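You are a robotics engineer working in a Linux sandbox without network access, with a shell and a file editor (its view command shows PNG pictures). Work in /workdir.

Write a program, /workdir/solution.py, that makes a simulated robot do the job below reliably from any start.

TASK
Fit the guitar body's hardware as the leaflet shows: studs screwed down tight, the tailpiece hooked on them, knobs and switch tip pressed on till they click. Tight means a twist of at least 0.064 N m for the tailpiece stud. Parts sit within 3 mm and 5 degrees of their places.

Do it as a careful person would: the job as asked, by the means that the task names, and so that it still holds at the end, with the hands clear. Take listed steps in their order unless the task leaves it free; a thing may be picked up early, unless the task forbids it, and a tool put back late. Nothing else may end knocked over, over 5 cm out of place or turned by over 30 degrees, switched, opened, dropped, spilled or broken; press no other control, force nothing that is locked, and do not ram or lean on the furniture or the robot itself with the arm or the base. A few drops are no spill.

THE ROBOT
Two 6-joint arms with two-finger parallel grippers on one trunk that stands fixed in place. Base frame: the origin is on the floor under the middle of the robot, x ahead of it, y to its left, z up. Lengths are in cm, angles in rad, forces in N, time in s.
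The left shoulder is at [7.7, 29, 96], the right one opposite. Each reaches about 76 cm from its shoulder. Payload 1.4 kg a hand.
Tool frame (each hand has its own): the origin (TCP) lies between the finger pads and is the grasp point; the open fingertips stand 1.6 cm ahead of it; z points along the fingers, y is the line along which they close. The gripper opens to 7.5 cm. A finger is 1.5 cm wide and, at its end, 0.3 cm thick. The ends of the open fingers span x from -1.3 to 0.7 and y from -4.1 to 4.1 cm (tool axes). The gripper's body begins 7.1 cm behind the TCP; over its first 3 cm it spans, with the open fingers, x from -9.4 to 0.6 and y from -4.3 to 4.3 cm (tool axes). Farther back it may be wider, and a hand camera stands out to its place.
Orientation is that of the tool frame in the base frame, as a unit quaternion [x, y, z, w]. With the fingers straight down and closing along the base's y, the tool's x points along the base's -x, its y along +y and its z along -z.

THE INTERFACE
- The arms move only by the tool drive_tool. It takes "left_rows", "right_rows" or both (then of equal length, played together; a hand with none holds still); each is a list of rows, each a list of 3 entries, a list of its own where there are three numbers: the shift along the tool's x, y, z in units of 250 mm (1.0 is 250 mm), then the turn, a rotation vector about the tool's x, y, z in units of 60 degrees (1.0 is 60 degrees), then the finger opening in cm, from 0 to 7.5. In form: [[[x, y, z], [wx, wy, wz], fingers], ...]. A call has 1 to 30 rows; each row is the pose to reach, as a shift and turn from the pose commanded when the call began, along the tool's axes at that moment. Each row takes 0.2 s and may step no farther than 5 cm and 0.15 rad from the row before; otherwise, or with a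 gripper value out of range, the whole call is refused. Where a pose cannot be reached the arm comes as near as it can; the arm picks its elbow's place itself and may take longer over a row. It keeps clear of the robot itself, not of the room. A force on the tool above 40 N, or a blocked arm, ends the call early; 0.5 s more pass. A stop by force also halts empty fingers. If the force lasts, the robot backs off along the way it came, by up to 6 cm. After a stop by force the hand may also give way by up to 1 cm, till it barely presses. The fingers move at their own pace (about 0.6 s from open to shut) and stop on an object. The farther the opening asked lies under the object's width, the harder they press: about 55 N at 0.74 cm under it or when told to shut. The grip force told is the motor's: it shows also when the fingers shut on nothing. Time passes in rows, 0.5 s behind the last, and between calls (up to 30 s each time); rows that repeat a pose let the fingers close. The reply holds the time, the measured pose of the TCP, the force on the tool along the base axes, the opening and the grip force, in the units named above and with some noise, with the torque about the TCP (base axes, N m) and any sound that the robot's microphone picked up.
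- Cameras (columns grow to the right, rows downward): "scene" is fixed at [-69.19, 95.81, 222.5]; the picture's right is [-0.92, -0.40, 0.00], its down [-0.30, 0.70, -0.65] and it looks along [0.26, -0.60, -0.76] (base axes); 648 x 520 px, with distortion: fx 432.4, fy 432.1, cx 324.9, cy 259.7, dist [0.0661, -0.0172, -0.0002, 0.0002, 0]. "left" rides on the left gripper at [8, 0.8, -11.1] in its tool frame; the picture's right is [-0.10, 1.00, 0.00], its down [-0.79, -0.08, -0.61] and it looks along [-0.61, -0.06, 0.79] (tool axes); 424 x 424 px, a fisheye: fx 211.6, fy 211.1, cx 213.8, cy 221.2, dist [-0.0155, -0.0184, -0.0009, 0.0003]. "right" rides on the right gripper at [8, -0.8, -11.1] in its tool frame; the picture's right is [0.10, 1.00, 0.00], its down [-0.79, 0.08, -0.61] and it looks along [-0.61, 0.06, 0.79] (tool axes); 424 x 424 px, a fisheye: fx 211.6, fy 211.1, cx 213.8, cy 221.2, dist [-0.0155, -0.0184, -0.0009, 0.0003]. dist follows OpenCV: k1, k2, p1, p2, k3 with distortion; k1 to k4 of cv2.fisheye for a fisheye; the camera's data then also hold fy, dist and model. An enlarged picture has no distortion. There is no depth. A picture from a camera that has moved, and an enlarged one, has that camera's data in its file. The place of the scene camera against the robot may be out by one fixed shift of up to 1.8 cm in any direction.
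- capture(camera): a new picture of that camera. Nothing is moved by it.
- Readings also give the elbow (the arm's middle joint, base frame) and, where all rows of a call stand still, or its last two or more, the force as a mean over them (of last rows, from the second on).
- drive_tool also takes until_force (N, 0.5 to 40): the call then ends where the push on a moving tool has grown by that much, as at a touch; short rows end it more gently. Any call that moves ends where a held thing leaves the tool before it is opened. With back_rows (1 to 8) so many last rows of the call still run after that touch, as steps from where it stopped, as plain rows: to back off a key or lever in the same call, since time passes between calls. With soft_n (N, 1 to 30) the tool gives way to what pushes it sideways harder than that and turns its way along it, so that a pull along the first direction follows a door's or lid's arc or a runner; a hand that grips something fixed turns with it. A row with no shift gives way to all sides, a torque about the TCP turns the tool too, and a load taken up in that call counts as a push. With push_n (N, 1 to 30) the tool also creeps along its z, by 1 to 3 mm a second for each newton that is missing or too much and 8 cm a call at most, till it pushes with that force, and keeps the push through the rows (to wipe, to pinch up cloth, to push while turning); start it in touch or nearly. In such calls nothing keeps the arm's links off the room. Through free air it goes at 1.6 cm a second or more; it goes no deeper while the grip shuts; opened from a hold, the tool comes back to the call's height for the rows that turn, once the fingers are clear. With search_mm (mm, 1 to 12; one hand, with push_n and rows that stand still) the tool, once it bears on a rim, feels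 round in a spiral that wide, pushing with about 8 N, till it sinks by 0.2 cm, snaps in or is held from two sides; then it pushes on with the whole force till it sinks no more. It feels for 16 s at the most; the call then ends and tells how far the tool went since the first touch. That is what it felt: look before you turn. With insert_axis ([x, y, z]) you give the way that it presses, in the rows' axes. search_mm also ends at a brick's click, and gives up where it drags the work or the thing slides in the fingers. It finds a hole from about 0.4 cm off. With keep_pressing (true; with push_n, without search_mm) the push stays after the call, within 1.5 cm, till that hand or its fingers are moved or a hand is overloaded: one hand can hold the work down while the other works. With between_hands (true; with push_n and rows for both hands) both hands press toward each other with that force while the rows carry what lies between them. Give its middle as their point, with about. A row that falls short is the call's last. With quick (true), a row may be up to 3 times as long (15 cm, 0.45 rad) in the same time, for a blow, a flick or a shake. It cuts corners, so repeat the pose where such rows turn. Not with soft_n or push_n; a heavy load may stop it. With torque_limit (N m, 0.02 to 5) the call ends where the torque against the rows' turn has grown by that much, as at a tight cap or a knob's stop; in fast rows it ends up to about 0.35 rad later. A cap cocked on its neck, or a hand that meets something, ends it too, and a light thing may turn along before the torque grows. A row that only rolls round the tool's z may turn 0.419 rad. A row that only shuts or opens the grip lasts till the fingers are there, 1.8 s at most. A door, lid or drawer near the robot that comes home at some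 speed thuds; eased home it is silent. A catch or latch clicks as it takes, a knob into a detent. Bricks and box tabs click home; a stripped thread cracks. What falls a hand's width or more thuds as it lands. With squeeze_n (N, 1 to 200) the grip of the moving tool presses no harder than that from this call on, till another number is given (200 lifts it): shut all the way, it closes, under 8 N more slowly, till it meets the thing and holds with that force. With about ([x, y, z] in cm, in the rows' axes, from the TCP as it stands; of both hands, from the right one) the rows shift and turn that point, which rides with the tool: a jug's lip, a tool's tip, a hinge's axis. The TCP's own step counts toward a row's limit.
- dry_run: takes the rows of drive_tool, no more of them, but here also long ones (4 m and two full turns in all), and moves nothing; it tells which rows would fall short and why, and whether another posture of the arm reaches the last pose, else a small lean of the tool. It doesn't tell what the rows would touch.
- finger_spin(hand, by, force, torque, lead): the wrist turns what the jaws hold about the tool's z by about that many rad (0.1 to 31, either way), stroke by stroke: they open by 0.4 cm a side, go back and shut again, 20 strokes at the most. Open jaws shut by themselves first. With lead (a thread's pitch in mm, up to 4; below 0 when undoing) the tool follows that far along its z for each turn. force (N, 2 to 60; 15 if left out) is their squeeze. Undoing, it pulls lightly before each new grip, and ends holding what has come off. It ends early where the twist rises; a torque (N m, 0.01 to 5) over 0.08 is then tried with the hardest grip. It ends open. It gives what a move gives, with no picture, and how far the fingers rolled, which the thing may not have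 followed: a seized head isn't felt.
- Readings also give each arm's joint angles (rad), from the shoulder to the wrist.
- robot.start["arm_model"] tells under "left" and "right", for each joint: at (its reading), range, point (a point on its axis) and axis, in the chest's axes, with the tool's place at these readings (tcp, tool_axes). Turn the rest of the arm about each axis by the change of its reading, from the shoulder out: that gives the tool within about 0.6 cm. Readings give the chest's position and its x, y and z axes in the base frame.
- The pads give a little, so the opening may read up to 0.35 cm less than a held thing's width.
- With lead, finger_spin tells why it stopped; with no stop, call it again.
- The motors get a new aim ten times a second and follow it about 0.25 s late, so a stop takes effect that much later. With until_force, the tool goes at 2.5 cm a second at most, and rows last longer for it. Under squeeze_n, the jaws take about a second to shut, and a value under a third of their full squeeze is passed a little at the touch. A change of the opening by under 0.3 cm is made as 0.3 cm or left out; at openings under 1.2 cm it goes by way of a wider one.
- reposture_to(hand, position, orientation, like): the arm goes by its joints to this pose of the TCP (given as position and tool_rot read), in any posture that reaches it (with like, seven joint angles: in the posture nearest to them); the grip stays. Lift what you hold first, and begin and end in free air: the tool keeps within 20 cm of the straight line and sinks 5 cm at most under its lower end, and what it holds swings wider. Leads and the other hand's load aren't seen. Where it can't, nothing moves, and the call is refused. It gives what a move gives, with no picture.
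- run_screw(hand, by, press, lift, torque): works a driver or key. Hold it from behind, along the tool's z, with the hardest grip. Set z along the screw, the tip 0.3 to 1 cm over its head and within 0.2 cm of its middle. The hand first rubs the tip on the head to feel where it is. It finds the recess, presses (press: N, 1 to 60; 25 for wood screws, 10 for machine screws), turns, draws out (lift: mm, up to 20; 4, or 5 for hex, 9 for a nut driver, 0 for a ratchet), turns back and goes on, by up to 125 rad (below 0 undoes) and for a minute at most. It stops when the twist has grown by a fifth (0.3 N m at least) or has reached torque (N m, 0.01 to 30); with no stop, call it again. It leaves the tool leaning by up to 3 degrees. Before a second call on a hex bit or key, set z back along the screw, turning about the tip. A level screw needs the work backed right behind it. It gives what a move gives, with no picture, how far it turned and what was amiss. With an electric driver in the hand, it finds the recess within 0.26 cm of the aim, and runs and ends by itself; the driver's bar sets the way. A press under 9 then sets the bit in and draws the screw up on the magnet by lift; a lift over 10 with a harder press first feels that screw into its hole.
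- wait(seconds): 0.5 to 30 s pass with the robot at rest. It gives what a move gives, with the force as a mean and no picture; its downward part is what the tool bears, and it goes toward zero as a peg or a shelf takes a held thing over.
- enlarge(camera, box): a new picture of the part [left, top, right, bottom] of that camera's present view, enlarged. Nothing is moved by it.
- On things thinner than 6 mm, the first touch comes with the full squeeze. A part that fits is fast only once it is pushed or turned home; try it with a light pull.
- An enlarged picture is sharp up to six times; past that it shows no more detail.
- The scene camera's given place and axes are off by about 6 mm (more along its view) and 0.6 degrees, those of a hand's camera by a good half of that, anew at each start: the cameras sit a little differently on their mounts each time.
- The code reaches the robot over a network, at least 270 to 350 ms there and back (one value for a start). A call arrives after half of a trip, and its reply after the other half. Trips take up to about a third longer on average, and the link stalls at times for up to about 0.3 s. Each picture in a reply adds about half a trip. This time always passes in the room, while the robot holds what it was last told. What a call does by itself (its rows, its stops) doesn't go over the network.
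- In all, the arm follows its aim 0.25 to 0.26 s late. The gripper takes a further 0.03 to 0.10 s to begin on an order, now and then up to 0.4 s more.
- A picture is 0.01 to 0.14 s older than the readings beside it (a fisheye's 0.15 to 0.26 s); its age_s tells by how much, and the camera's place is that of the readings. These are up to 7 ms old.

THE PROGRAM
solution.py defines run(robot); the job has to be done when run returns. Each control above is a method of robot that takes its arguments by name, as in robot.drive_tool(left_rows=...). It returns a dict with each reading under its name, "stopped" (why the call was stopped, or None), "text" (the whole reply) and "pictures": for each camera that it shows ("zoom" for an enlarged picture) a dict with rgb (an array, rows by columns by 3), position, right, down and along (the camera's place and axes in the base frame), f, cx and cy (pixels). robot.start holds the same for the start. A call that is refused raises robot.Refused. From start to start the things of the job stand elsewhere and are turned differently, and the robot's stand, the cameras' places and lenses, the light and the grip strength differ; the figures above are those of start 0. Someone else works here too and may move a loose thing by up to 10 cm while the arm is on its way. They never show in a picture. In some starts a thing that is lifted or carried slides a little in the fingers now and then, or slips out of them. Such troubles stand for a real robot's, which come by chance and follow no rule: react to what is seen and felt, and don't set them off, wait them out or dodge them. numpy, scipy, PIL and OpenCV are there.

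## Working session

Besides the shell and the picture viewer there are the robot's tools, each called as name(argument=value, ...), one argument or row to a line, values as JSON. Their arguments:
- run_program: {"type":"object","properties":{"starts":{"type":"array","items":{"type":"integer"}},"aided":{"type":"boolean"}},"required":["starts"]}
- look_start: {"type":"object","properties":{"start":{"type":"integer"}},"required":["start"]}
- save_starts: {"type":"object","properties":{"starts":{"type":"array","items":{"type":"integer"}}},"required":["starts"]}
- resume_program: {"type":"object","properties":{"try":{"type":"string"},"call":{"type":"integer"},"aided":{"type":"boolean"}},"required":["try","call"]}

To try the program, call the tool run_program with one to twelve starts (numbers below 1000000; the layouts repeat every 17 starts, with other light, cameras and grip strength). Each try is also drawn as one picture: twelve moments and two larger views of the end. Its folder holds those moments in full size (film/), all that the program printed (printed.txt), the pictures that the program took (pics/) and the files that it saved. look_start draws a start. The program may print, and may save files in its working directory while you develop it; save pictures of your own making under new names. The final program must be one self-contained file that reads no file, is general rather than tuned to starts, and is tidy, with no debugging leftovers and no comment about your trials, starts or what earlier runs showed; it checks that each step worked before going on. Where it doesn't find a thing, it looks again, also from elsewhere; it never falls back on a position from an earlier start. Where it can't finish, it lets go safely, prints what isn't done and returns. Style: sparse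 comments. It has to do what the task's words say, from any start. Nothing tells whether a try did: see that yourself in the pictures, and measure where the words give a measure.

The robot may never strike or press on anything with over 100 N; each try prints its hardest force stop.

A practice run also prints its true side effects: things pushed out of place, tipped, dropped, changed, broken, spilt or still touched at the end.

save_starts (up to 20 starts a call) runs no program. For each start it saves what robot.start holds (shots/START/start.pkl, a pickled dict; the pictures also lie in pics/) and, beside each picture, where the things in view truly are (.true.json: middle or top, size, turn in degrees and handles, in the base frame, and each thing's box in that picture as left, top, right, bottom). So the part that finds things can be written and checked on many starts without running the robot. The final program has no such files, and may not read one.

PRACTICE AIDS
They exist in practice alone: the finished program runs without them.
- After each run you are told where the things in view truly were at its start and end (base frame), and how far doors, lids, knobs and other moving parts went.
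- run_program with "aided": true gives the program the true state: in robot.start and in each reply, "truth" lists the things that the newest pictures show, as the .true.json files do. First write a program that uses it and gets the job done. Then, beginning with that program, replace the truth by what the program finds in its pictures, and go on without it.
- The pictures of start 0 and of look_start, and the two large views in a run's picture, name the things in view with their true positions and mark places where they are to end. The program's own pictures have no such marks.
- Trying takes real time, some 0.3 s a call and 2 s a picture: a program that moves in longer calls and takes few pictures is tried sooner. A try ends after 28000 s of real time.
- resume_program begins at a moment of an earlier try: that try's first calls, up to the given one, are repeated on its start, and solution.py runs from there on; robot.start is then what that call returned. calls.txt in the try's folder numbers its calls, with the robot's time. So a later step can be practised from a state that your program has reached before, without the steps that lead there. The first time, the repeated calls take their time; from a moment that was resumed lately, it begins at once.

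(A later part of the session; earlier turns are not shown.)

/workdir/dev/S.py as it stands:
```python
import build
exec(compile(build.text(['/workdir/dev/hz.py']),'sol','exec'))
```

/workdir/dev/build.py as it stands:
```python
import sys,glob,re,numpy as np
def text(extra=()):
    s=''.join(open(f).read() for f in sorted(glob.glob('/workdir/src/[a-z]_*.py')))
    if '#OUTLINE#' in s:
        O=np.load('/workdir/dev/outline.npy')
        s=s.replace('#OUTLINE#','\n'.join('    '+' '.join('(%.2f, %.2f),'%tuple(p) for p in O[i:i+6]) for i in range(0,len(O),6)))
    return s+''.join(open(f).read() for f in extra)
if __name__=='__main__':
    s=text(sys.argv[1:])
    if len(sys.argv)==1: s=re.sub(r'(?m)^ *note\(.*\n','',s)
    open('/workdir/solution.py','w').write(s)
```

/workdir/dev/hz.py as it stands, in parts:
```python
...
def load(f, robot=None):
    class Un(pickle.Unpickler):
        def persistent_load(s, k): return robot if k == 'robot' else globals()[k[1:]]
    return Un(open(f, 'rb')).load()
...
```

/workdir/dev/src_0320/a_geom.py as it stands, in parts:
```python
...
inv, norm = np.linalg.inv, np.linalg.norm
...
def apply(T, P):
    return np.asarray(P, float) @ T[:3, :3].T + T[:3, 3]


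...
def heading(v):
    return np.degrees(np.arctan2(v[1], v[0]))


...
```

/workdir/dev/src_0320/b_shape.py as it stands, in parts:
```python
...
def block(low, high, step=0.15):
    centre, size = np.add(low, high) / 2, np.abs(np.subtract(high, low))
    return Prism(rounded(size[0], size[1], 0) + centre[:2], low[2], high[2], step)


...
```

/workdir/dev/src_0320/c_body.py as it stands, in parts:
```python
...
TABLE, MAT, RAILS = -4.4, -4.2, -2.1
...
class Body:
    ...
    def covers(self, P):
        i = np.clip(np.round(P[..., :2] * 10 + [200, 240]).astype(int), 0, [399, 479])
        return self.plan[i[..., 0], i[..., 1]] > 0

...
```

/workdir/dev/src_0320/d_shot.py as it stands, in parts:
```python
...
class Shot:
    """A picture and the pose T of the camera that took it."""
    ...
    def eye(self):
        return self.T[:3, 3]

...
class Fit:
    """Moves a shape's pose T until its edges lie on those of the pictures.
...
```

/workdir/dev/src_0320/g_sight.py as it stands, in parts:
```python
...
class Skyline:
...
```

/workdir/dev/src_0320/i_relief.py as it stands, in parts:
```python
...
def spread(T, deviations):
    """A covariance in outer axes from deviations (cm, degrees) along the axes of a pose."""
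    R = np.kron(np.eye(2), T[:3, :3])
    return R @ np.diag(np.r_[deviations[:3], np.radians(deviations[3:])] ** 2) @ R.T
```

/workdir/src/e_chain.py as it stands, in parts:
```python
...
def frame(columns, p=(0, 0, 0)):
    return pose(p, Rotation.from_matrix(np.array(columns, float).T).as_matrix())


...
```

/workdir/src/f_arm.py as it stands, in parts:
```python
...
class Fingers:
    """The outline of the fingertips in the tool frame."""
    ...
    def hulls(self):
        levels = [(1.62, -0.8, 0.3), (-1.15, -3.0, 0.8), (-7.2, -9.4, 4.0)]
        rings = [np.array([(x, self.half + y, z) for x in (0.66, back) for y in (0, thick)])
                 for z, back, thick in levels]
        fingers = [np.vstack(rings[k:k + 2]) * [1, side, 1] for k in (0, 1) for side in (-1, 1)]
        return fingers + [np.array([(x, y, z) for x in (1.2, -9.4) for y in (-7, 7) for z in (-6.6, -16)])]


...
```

View /tmp/m.png

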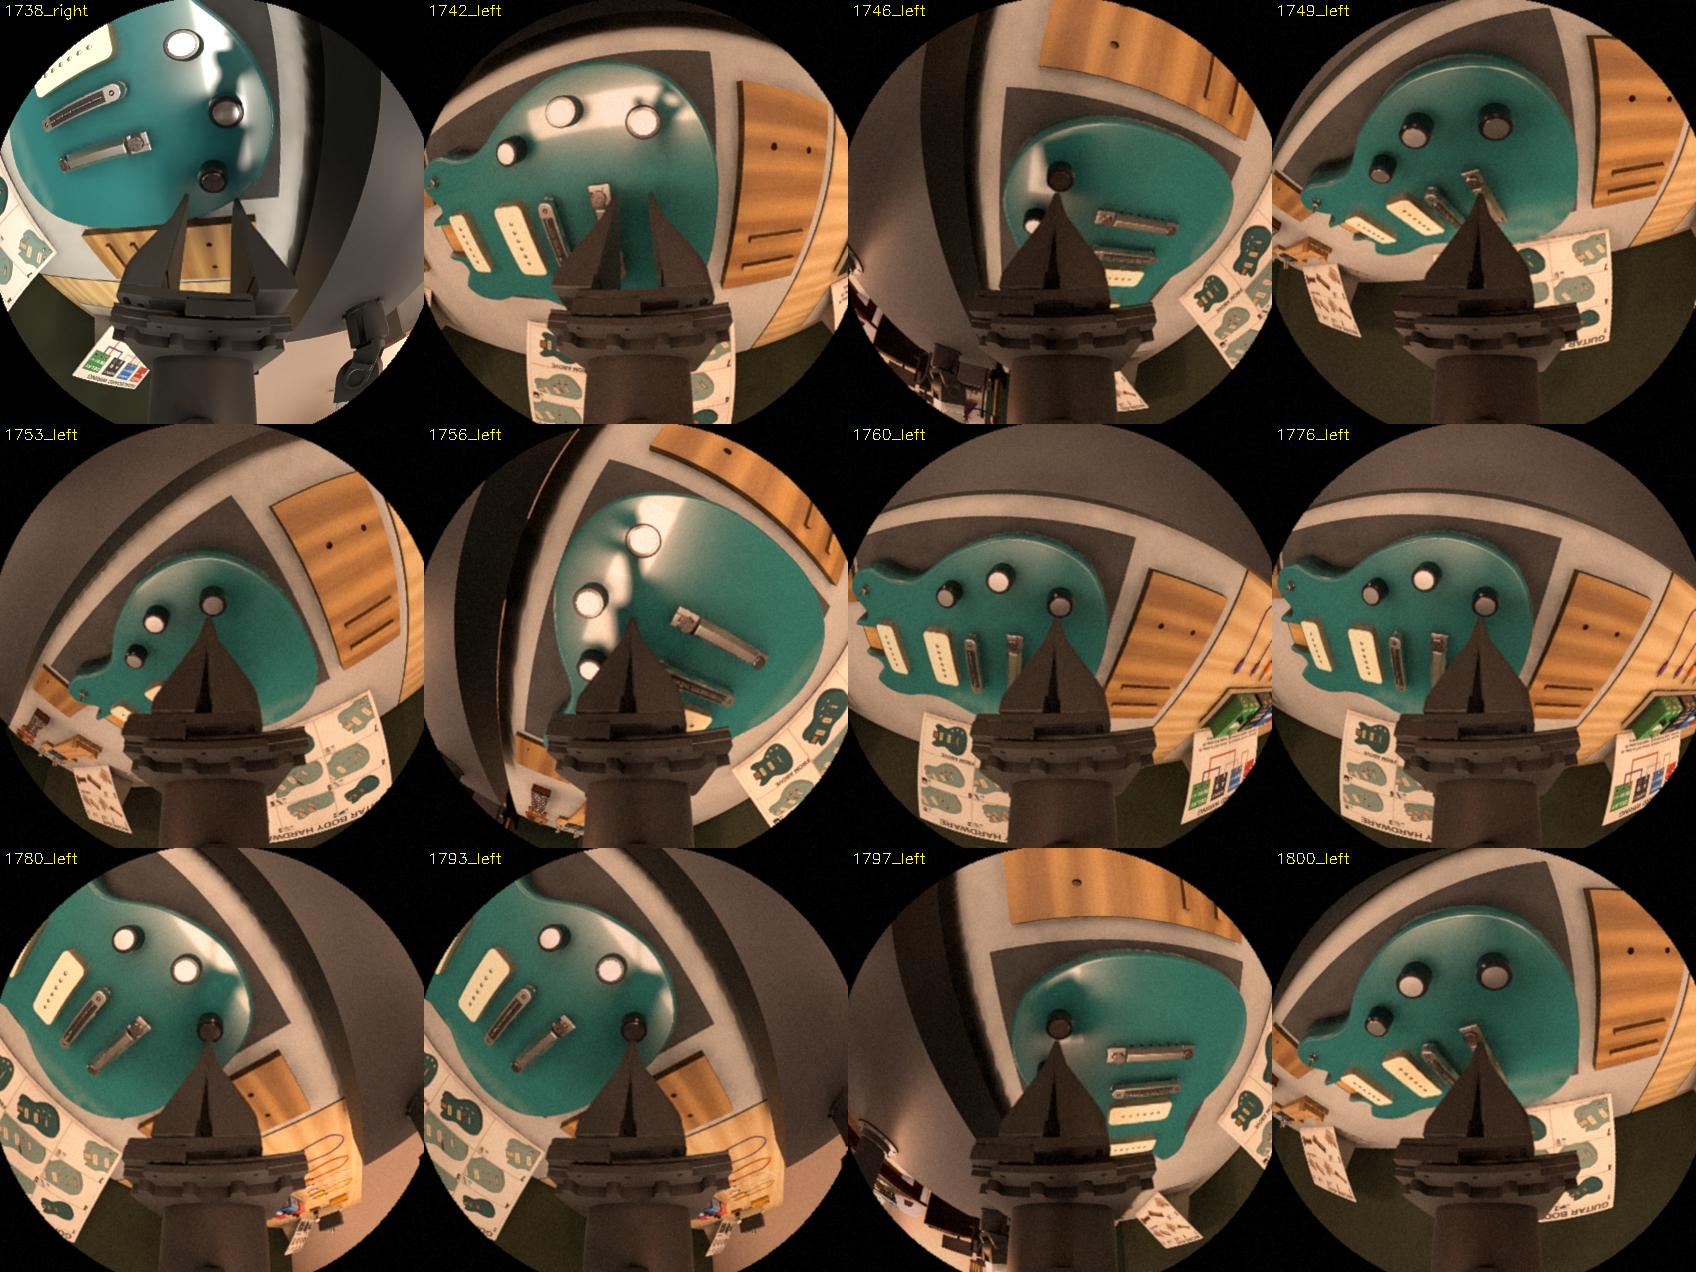

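```bash
cd /workdir/dev; cat > u1.py <<'E'
import sys, json, glob
from S import *
RUN=sys.argv[1]; B=np.array(eval(sys.argv[2]))
P='/workdir/runs/%s/pics/'%RUN
def pic(f):
    d=json.load(open(P+f[:-4]+'.json')); d['rgb']=cv2.imread(P+f)[:,:,::-1].copy()
    return d
def shot_of(f):
    d=pic(f); T=frame([d[k] for k in ('right','down','along')], np.array(d['position'])-B)
    return Shot(d,T)
body=Body()
class Only:
    def __init__(s,f): s.edges=f
def mat_edges(eye):
    toward = eye - body.mat[:, 0]
    rise = np.linspace(0.3, -MAT + 0.6, 6)[:, None, None] / toward[:, 2:]
    return body.mat[~body.covers(body.mat[:, 0] + toward * rise).any(0)]
def mask(sh,side):
    s=1 if side=='left' else -1
    mount=frame([[-0.10*s,1,0],[-0.79,-0.08*s,-0.61],[-0.61,-0.06*s,0.79]],[8,0.8*s,-11.1])
    tool=sh.T@inv(mount)
    for w in (0,2,4):
        for h in Fingers(w).hulls(): sh.block(apply(tool,h),6)
if __name__=='__main__':
  fs=[f for f in sorted(os.listdir(P), key=lambda f:int(f.split('_')[0])) if f.endswith('.png') and ('left' in f or 'right' in f)]
  for f in fs[3::int(sys.argv[3])]:
    sh=shot_of(f); mask(sh,f.split('_')[1][:-4])
    T=Fit(Skyline(body),np.eye(4),[sh],[2,2,2,.08,.08,.08],np.geomspace(3,.4,6),sh.eye,Shot.teal).T
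    a=Fit(body,T,[sh],[1,1,1,.04,.04,.04],np.geomspace(.8,.1,5),sh.eye)
    m=Fit(Only(mat_edges),a.T,[sh],[1,1,1,.04,.04,.04],np.geomspace(.6,.1,5),sh.eye)
    o=Fit(Only(body.outline),m.T,[sh],spread(m.T,[.5,.5,.02,.1,.1,2]),np.geomspace(.6,.1,5),apply(m.T,[0,0,0]))
    d=inv(m.T)@o.T
    print(f,'%.2f mat %.2f n%d  out %.2f n%d'%(a.support,m.support,len(m.hits),o.support,len(o.hits)),np.round(d[:2,3],2),'%.2f'%heading(d[:3,0]))
E
PYTHONPATH=$PYTHONPATH:. python3 u1.py 074_start103 "[34.5,-1.95,78.4]" 6
```

```text
008_left.png 0.55 mat 0.99 n60  out 0.66 n100 [ 0.08 -0.17] -0.60
025_left.png 0.66 mat 0.99 n37  out 0.86 n75 [ 0.1  -0.36] 0.34
068_right.png 0.65 mat 0.00 n0  out 0.68 n75 [-0.03 -0.04] 0.01
091_right.png 0.62 mat 0.94 n33  out 0.74 n24 [-0.42  0.32] 1.08
141_right.png 0.75 mat 0.95 n24  out 0.34 n9 [0.61 0.03] 0.62
194_left.png 0.51 mat 0.00 n0  out 0.72 n61 [0.09 0.04] -0.15
253_left.png 0.59 mat 0.00 n0  out 0.77 n74 [0.08 0.03] -0.19
316_left.png 0.61 mat 1.00 n29  out 0.75 n89 [-0.04  0.02] -0.04
390_left.png 0.61 mat 1.00 n31  out 0.74 n103 [ 0.   -0.01] -0.11
428_left.png 0.60 mat 1.00 n30  out 0.75 n92 [-0.01 -0.02] -0.17
500_left.png 0.60 mat 0.99 n30  out 0.73 n91 [0.03 0.01] -0.23
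560_left.png 0.60 mat 1.00 n28  out 0.71 n84 [0.09 0.11] -0.42
641_left.png 0.62 mat 0.99 n29  out 0.72 n86 [0.13 0.09] -0.54
698_left.png 0.23 mat 0.00 n0  out 0.51 n98 [0.19 0.23] -1.62
750_left.png 0.64 mat 0.99 n29  out 0.74 n86 [0.12 0.09] -0.63
814_left.png 0.61 mat 0.99 n24  out 0.69 n69 [0.11 0.09] -0.99
908_left.png 0.64 mat 0.99 n34  out 0.80 n87 [0.19 0.04] -0.64
960_left.png 0.23 mat 0.00 n0  out 0.43 n88 [0.07 0.12] 0.64
1057_left.png 0.67 mat 0.94 n17  out 0.93 n25 [0.01 0.06] -1.92
1109_left.png 0.70 mat 0.50 n21  out 0.95 n17 [0.   0.03] -0.34
1157_right.png 0.74 mat 0.98 n19  out 0.00 n0 [0. 0.] -0.00
1223_right.png 0.59 mat 0.95 n33  out 0.85 n63 [ 0.2  -0.01] -0.66
1273_right.png 0.31 mat 0.00 n0  out 0.69 n34 [ 0.02 -0.03] -1.80
1320_right.png 0.32 mat 0.93 n14  out 0.50 n41 [0.61 0.79] 3.27
1393_right.png 0.31 mat 0.97 n14  out 0.57 n40 [0.53 0.61] 2.58
1440_right.png 0.53 mat 0.94 n25  out 0.69 n54 [0.12 0.17] -1.38
1506_right.png 0.31 mat 0.98 n14  out 0.63 n41 [0.47 0.56] 2.03
1568_right.png 0.33 mat 0.97 n14  out 0.53 n41 [0.57 0.61] 2.80
1628_right.png 0.29 mat 0.00 n0  out 0.56 n51 [-0.03 -0.13] -0.08
1689_right.png 0.32 mat 0.96 n12  out 0.76 n39 [0.34 0.51] 1.00
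1742_left.png 0.33 mat 0.97 n22  out 0.69 n79 [0.1  0.09] -0.77
1776_left.png 0.45 mat 0.99 n31  out 0.89 n56 [0.17 0.09] -0.38
1807_left.png 0.37 mat 0.99 n27  out 0.66 n62 [ 0.03 -0.01] -0.87
1841_left.png 0.31 mat 0.98 n17  out 0.33 n36 [ 0.53 -0.18] 1.57
1884_left.png 0.65 mat 0.97 n64  out 0.83 n24 [-0.01  0.11] -2.33
```

```bash
cd /workdir/runs/074_start103/pics; cat > /workdir/dev/zs.py <<'E'
import cv2, numpy as np, glob, sys, os
os.chdir('/workdir/runs/%s/pics'%sys.argv[1]); a,b=int(sys.argv[2]),int(sys.argv[3]); kind=sys.argv[4] if len(sys.argv)>4 else 'zoom'
fs=sorted(glob.glob('*.png'), key=lambda f:int(f.split('_')[0]))
fs=[f for f in fs if a<=int(f.split('_')[0])<=b and (('zoom' in f)==(kind=='zoom'))]
print(len(fs)); ims=[]; n=8 if kind=='zoom' else 5; w=1536//n
for f in fs:
    im=cv2.resize(cv2.imread(f),(w,w),interpolation=cv2.INTER_AREA)
    cv2.putText(im,f.split('_')[0],(3,15),0,0.5,(0,255,255),1)
    ims.append(im)
while len(ims)%n: ims.append(ims[0]*0)
cv2.imwrite('/tmp/m.png',np.vstack([np.hstack(ims[i:i+n]) for i in range(0,len(ims),n)]))
E
python3 /workdir/dev/zs.py 074_start103 280 1000
```

```text
73
```

View /tmp/m.png

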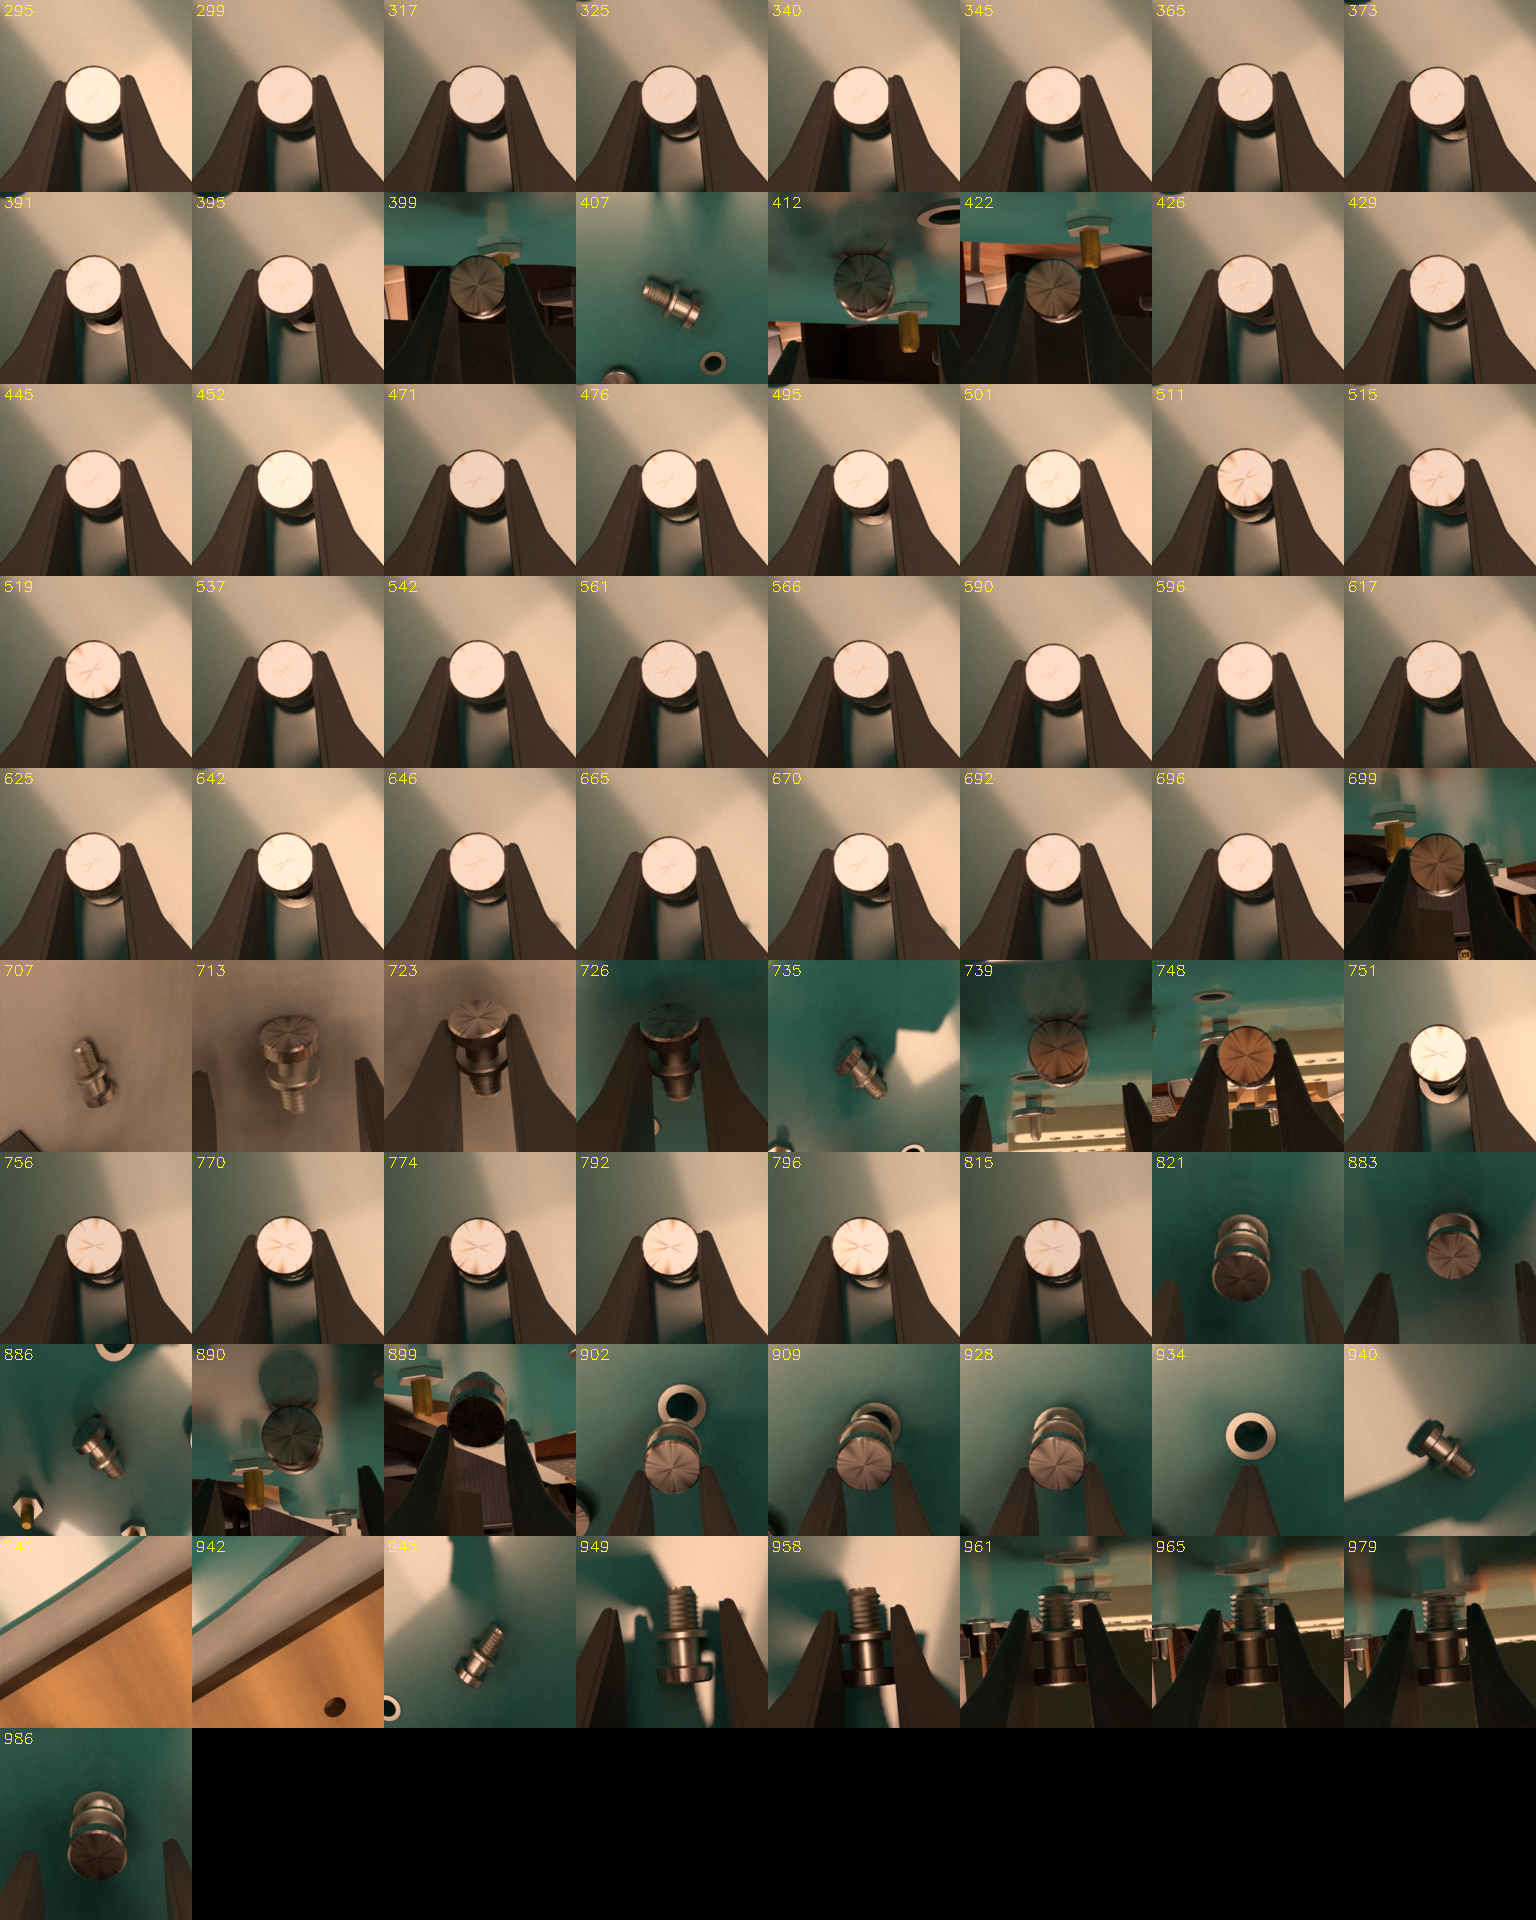

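```bash
cd /workdir/runs; ls -d 0[5-7]* | tr '\n' ' '; echo; for r in 06[2-9]* 07[0-1]*; do [ -f $r/log.txt ] && { echo "== $r"; awk '/== seat 2/{p=1} /== seat 4/{p=0} p' $r/log.txt | grep -E "feed -[36]|regard|pick|Trying|inspect" | grep -B1 -A1 -E "feed -[36]" | grep -v '^--' | cut -c1-150; }; done | head -150
```

```text
050_start63 051_start63 052_start63 053_start63 054_start63 055_start63 056_start63 057_start63 058_start63 059_start63 060_start63 061_start63 062_start77 063_start73 064_start73 065_start83 066_start81 067_start70 068_start71 069_start72 070_start108 071_start109 071_start110 072_start109 073_start112 073_start113 073_start114 074_start103 074_start116 
== 062_start77
  regard 0.67 w1.20 [ 0.03 -0.01 -0.02  0.02  1.44 -0.06] true-est [-0.1   0.01  0.01] y106 t0 #240
   feed -3.00 [ 0.02 -0.15  0.07  0.89 -0.11 -0.  ] z -0.11 [-1.  0. -0.] #259
  regard 0.61 w1.20 [-0.02 -0.01  0.02  0.27 -1.23 -0.49] true-est [-0.04  0.18 -0.07] y99 t0 #261
  regard 0.56 w1.18 [ 0.02  0.03  0.01  0.03 -0.02  0.02] true-est [-0.   -0.08 -0.03] y130 t0 #399
   feed -3.00 [-0.02 -0.11  0.09  0.25 -0.03 -0.  ] z -0.09 [2. 0. 0.] #406
  regard 0.54 w1.18 [-0.01 -0.   -0.    0.03 -0.    0.02] true-est [ 0.   0.  -0.1] y130 t0 #408
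== 063_start73
== 064_start73
  regard 0.73 w1.18 [ 0.   -0.01 -0.    0.07 -0.01  0.06] true-est [ 0.02 -0.14 -0.05] y75 t1 #198
   feed -3.00 [-0.04 -0.06  0.04 -0.07 -0.11 -0.  ] z -0.14 [ 1.  0. -1.] #206
  regard 0.71 w1.18 [ 0.01 -0.    0.    0.04  0.11  0.03] true-est [ 0.   -0.11 -0.1 ] y75 t0 #208
  regard 0.59 w1.18 [ 0.   -0.    0.   -0.01  0.1  -0.01] true-est [-0.03 -0.14  0.01] y87 t0 #321
   feed -3.00 [-0.   -0.03  0.04 -0.17  0.39 -0.  ] z -0.14 [ 1.  1. -0.] #336
  regard 0.69 w1.18 [ 0.01  0.01  0.01 -0.05 -0.   -0.04] true-est [ 0.02 -0.07 -0.1 ] y87 t1 #338
== 065_start83
  regard 0.57 w1.20 [ 0.01  0.    0.01 -0.04  0.18 -0.03] true-est [ 0.1  -0.03 -0.05] y47 t3 #230
   feed -3.00 [-0.08 -0.1   0.07 -0.44  0.19 -0.  ] z -0.11 [-2. -1.  1.] #246
  regard 0.53 w1.18 [-0.01  0.01 -0.   -0.07  0.07 -0.05] true-est [ 0.06 -0.07 -0.11] y47 t0 #248
  regard 0.66 w1.20 [-0.    0.   -0.   -0.02  0.01 -0.02] true-est [-0.06 -0.08 -0.05] y54 t1 #361
   feed -3.00 [ 0.02  0.07  0.13  0.21 -0.38  0.  ] z -0.05 [ 1.  0. -0.] #376
  regard 0.46 w1.20 [-0.03 -0.02 -0.02  0.01 -0.04  0.01] true-est [ 0.01 -0.09 -0.09] y52 t0 #378
== 066_start81
  regard 0.71 w1.18 [ 0.   -0.    0.   -0.05  0.05 -0.04] true-est [-0.02 -0.08 -0.01] y33 t1 #226
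   feed -3.00 [ 0.01 -0.07  0.11  0.04 -0.08  0.  ] z -0.07 [2. 0. 0.] #238
  regard 0.70 w1.16 [ 0.    0.    0.    0.01 -0.04  0.01] true-est [-0.01 -0.1  -0.1 ] y34 t0 #240
  regard 0.64 w1.16 [-0.    0.01 -0.   -0.06  0.02 -0.05] true-est [ 0.02 -0.06 -0.07] y85 t1 #354
   feed -3.00 [ 0.06  0.1   0.19  0.05 -0.21 -0.  ] z 0.01 [0. 0. 0.] #367
   feed -6.00 [ 0.04  0.14  0.15  0.11 -0.12 -0.  ] z -0.03 [-1. -0.  0.] #369
  regard 0.71 w1.16 [-0.    0.   -0.   -0.02  0.08 -0.02] true-est [ 0.02 -0.12 -0.16] y84 t0 #371
== 067_start70
  regard 0.72 w1.18 [-0.    0.    0.    0.05  0.05  0.04] true-est [ 0.02 -0.04 -0.18] y103 t3 #253
   feed -3.00 [ 0.03 -0.09  0.15 -0.17 -0.13  0.  ] z -0.03 [ 1. -1.  0.] #267
   feed -6.00 [ 0.07 -0.07  0.17 -0.18 -0.24 -0.  ] z -0.01 [ 5. -0.  0.] #269
  regard 0.73 w1.18 [0.   0.01 0.01 0.03 0.18 0.02] true-est [-0.01 -0.08 -0.18] y103 t1 #271
  regard 0.48 w1.18 [ 0.03  0.04  0.02 -0.11  0.14 -0.1 ] true-est [-0.   -0.14 -0.05] y12 t1 #386
   feed -3.00 [ 0.01  0.04  0.13 -0.1   0.11 -0.  ] z -0.05 [ 3. -0.  0.] #395
  regard 0.45 w1.18 [-0.01  0.   -0.   -0.09  0.03 -0.07] true-est [ 0.06 -0.1  -0.13] y12 t0 #397
== 068_start71
  regard 0.47 w1.18 [-0.    0.    0.   -0.05  0.11 -0.04] true-est [-0.   -0.12 -0.06] y22 t0 #247
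   feed -3.00 [-0.15 -0.07  0.01 -0.01  0.34 -0.  ] z -0.17 [ 1.  0. -1.] #261
  regard 0.49 w1.18 [ 0.01  0.01  0.01 -0.06  0.11 -0.05] true-est [ 0.04 -0.07 -0.06] y23 t0 #263
  regard 0.57 w1.18 [ 0.    0.    0.   -0.01  0.06 -0.01] true-est [-0.01 -0.12 -0.06] y49 t1 #388
   feed -3.00 [-0.12 -0.06  0.14 -0.01  0.28 -0.  ] z -0.04 [1. 0. 1.] #401
  regard 0.44 w1.18 [ 0.02  0.01  0.01 -0.04  0.14 -0.03] true-est [ 0.05 -0.09 -0.13] y47 t0 #403
== 069_start72
  regard 0.67 w1.20 [ 0.01  0.    0.01 -0.05  0.21 -0.04] true-est [ 0.01 -0.03  0.15] y67 t3 #282
   feed -3.00 [-0.05 -0.   -0.09  0.08  0.03  0.  ] z -0.27 [ 1.  1. -0.] #300
  regard 0.57 w1.20 [ 0.   -0.    0.   -0.07  0.06 -0.06] true-est [ 0.02 -0.08  0.07] y66 t0 #302
  regard 0.50 w1.17 [ 0.   -0.01  0.    0.06 -0.04  0.05] true-est [ 0.01 -0.06  0.29] y-118 t1 #414
   feed -3.00 [ 0.04  0.03 -0.23  0.52 -0.09  0.  ] z -0.41 [-0. -0. -0.] #420
  regard 0.56 w1.17 [-0.01  0.03 -0.   -0.02 -0.08 -0.01] true-est [ 0.01 -0.05  0.2 ] y-118 t0 #422
```

```bash
cd /workdir; python3 dev/zs.py 074_start116 230 640
```

```text
34
```

View /tmp/m.png

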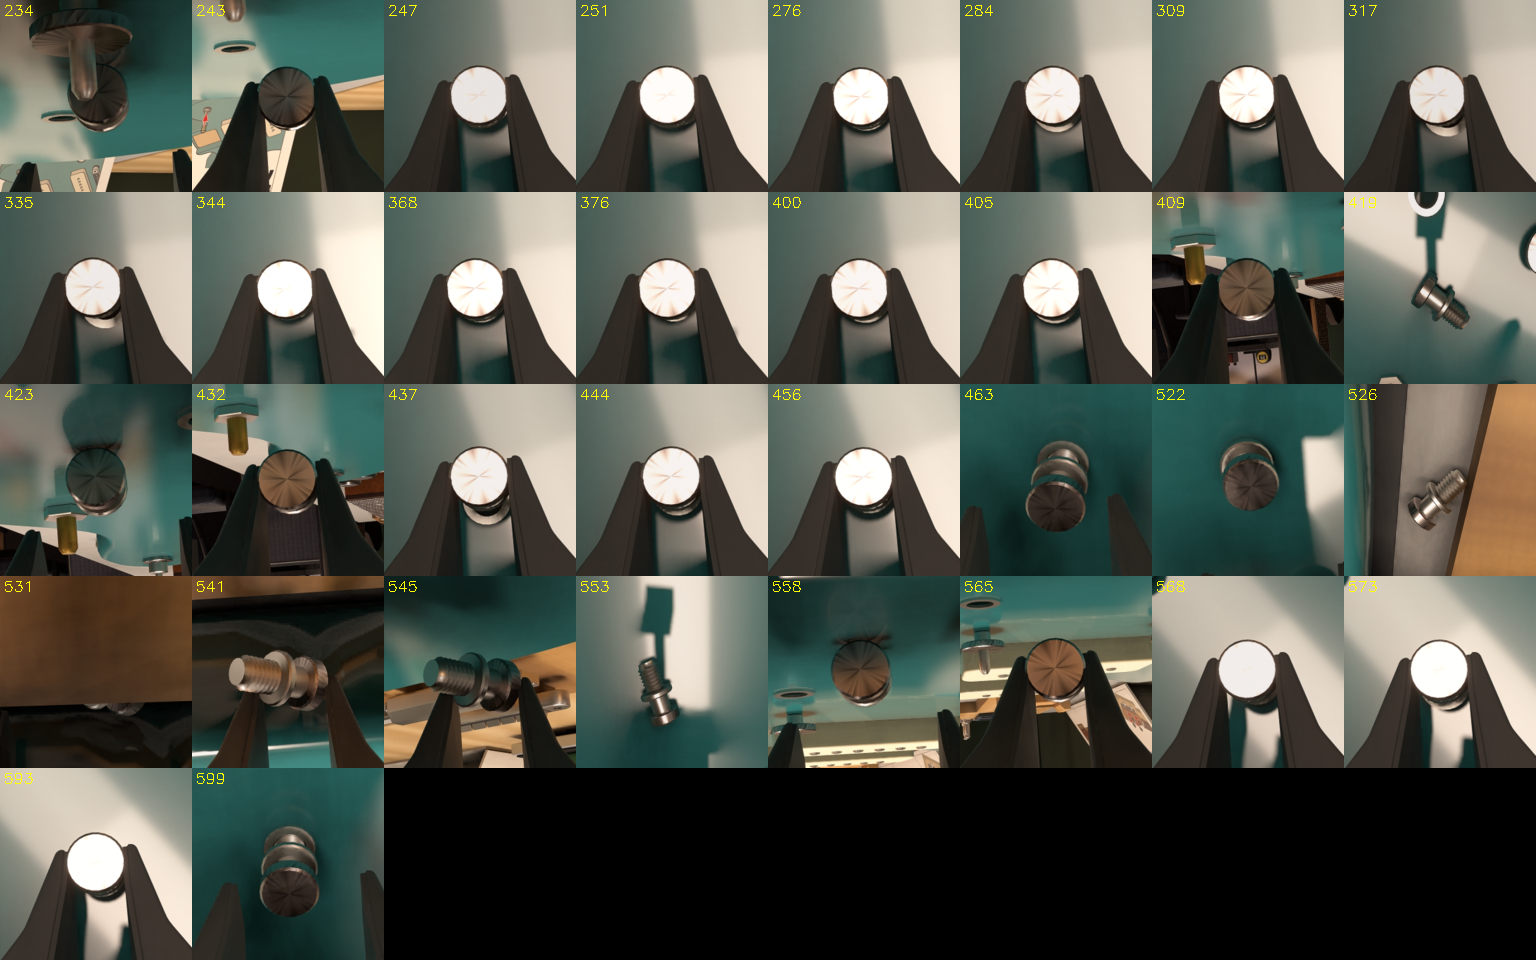

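```bash
cd /workdir; cp -r src dev/src_v1; cat dev/ed.py dev/vf.py dev/rp.py; cat src/c_body.py | sed -n 25,62p
```

```text
import glob
def sub(f,a,b):
    f=glob.glob('/workdir/src/%s_*.py'%f)[0]
    s=open(f).read(); assert s.count(a)==1,(f,s.count(a),a); open(f,'w').write(s.replace(a,b))
def between(f,a,b,new):
    f=glob.glob('/workdir/src/%s_*.py'%f)[0]
    s=open(f).read(); assert s.count(a)==1,(f,s.count(a),a); i=s.index(a); j=s.index(b,i) if b else len(s); open(f,'w').write(s[:i]+new+s[j:])
# check that /workdir/solution.py makes the same calls as a logged dev run
import sys,glob,numpy as np,pickle,time
d=sorted(glob.glob('/workdir/runs/%s*'%sys.argv[1]))[0]; st,L=pickle.load(open(d+'/log.pkl','rb'))
sys.path.insert(0,'/workdir'); import solution
def flat(x): 
    if isinstance(x,(list,tuple)): return [v for y in x for v in flat(y)]
    return [x]
class End(BaseException): pass
class R:
    start={k:v for k,v in st.items() if k!='truth'}; n=0; worst=0
    class Refused(Exception): pass
    def __getattr__(s,name):
        def call(**kw):
            n,k,r=L[s.n]; s.n+=1
            if n!=name or set(k)!=set(kw) or any(len(flat(k[a]))!=len(flat(kw[a])) for a in k): print('DIFF',s.n,n,name); raise End
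            for a in k:
                if not isinstance(k[a],str): s.worst=max(s.worst,np.abs(np.array(flat(k[a]),float)-np.array(flat(kw[a]),float)).max())
            return {a:b for a,b in r.items() if a!='truth'}
        return call
r=R(); t=time.time()
try: solution.run(r)
except End: pass
print(sys.argv[1],r.n,len(L),r.worst,time.time()-t)
# replay a run offline from a checkpoint: replay(run, ck, notes)
import sys,glob,os,numpy as np
def replay(run,ck,setup=None,stop=None,off=0):
    d=sorted(glob.glob('/workdir/runs/%s*'%run))[0]; G={'__name__':'sol'}
    exec(compile(open(d+'/solution.py').read(),'sol','exec'),G)
    st,L=G['load'](d+'/log.pkl')
    class End(BaseException): pass
    class R:
        start=st; n=0
        class Refused(Exception): pass
        def __getattr__(s,name):
            def call(**kw):
                if s.n>=len(L) or (stop and s.n+off>=stop): raise End
                n,k,r=L[s.n]; s.n+=1; assert n==name,(s.n,n,name); return r
            return call
    r=R(); G['checkpoint']=lambda *a:None
    if ck is None: b=G['boot'](r); k=0
    else: b=G['restore'](r,os.path.basename(d)+'/s%d'%ck); r.n=b.robot.n-off; k=ck
    if setup: setup(G,b)
    try: G['play'](b,k)
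    except End: pass
    return G,b
        self.rim, self.along = curve(t), unit(curve(t, 1))
        self.out = np.cross(self.along, Z)
        self.fittings = [(at, shape) for places, shape in
                         ((POSTS, POST), (BUSHINGS, BUSHING), (POTS, POT), ([SWITCH], LEVER)) for at in places]
        self.cavities = [shifted(loop(rounded(8.71, 3.6, 0.72, 2), 0, 0.5), at) * [[1], [1], [-1]] for at in CAVITIES]
        self.mat = loop(rounded(32, 40, 0), MAT, 1.2)
        self.plan = np.zeros((400, 480), np.uint8)
        cv2.fillPoly(self.plan, [np.round(self.rim[:, 1::-1] * 10 + [240, 200]).astype(np.int32)], 1)
        x, y = np.mgrid[-20:20:0.1, -24:24:0.1]
        hollow = (abs(x) < 4.4) & (y < 1.5) & (abs(y - CAVITIES[:, 1].mean()) > 2.6)
        self.inland = cv2.distanceTransform(self.plan * ~hollow, cv2.DIST_L2, 5) / 10

    def flat(self, P):
        """How far points are from the edge of the top face and from its hollows."""
        i = np.clip(np.round(P[..., :2] * 10 + [200, 240]).astype(int), 0, [399, 479])
        return self.inland[i[..., 0], i[..., 1]]

    def covers(self, P):
        i = np.clip(np.round(P[..., :2] * 10 + [200, 240]).astype(int), 0, [399, 479])
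        return self.plan[i[..., 0], i[..., 1]] > 0

    def outline(self, eye, radius=0.45):
        """The skyline of the rounded top edge, where the wall faces away from the eye."""
        view = self.rim - radius * (self.out + Z) - eye
        away = (view * self.out).sum(1)
        normal = unit(self.out * -view[:, 2:] + Z * away[:, None])
        samples = np.stack([view + eye + radius * normal, self.along, normal], 1)
        return samples[(away > 0.5) & ~self.covers(self.rim + unit(view * [1, 1, 0]) * 1.5)]

    def edges(self, eye):
        toward = eye - self.mat[:, 0]
        rise = np.linspace(0.3, -MAT + 0.6, 6)[:, None, None] / toward[:, 2:]
        mat = self.mat[~self.covers(self.mat[:, 0] + toward * rise).any(0)]
        fittings = [shifted(shape.edges(eye - np.r_[at, 0]), at) for at, shape in self.fittings]
        return np.vstack([self.outline(eye), mat] + self.cavities + fittings)
```

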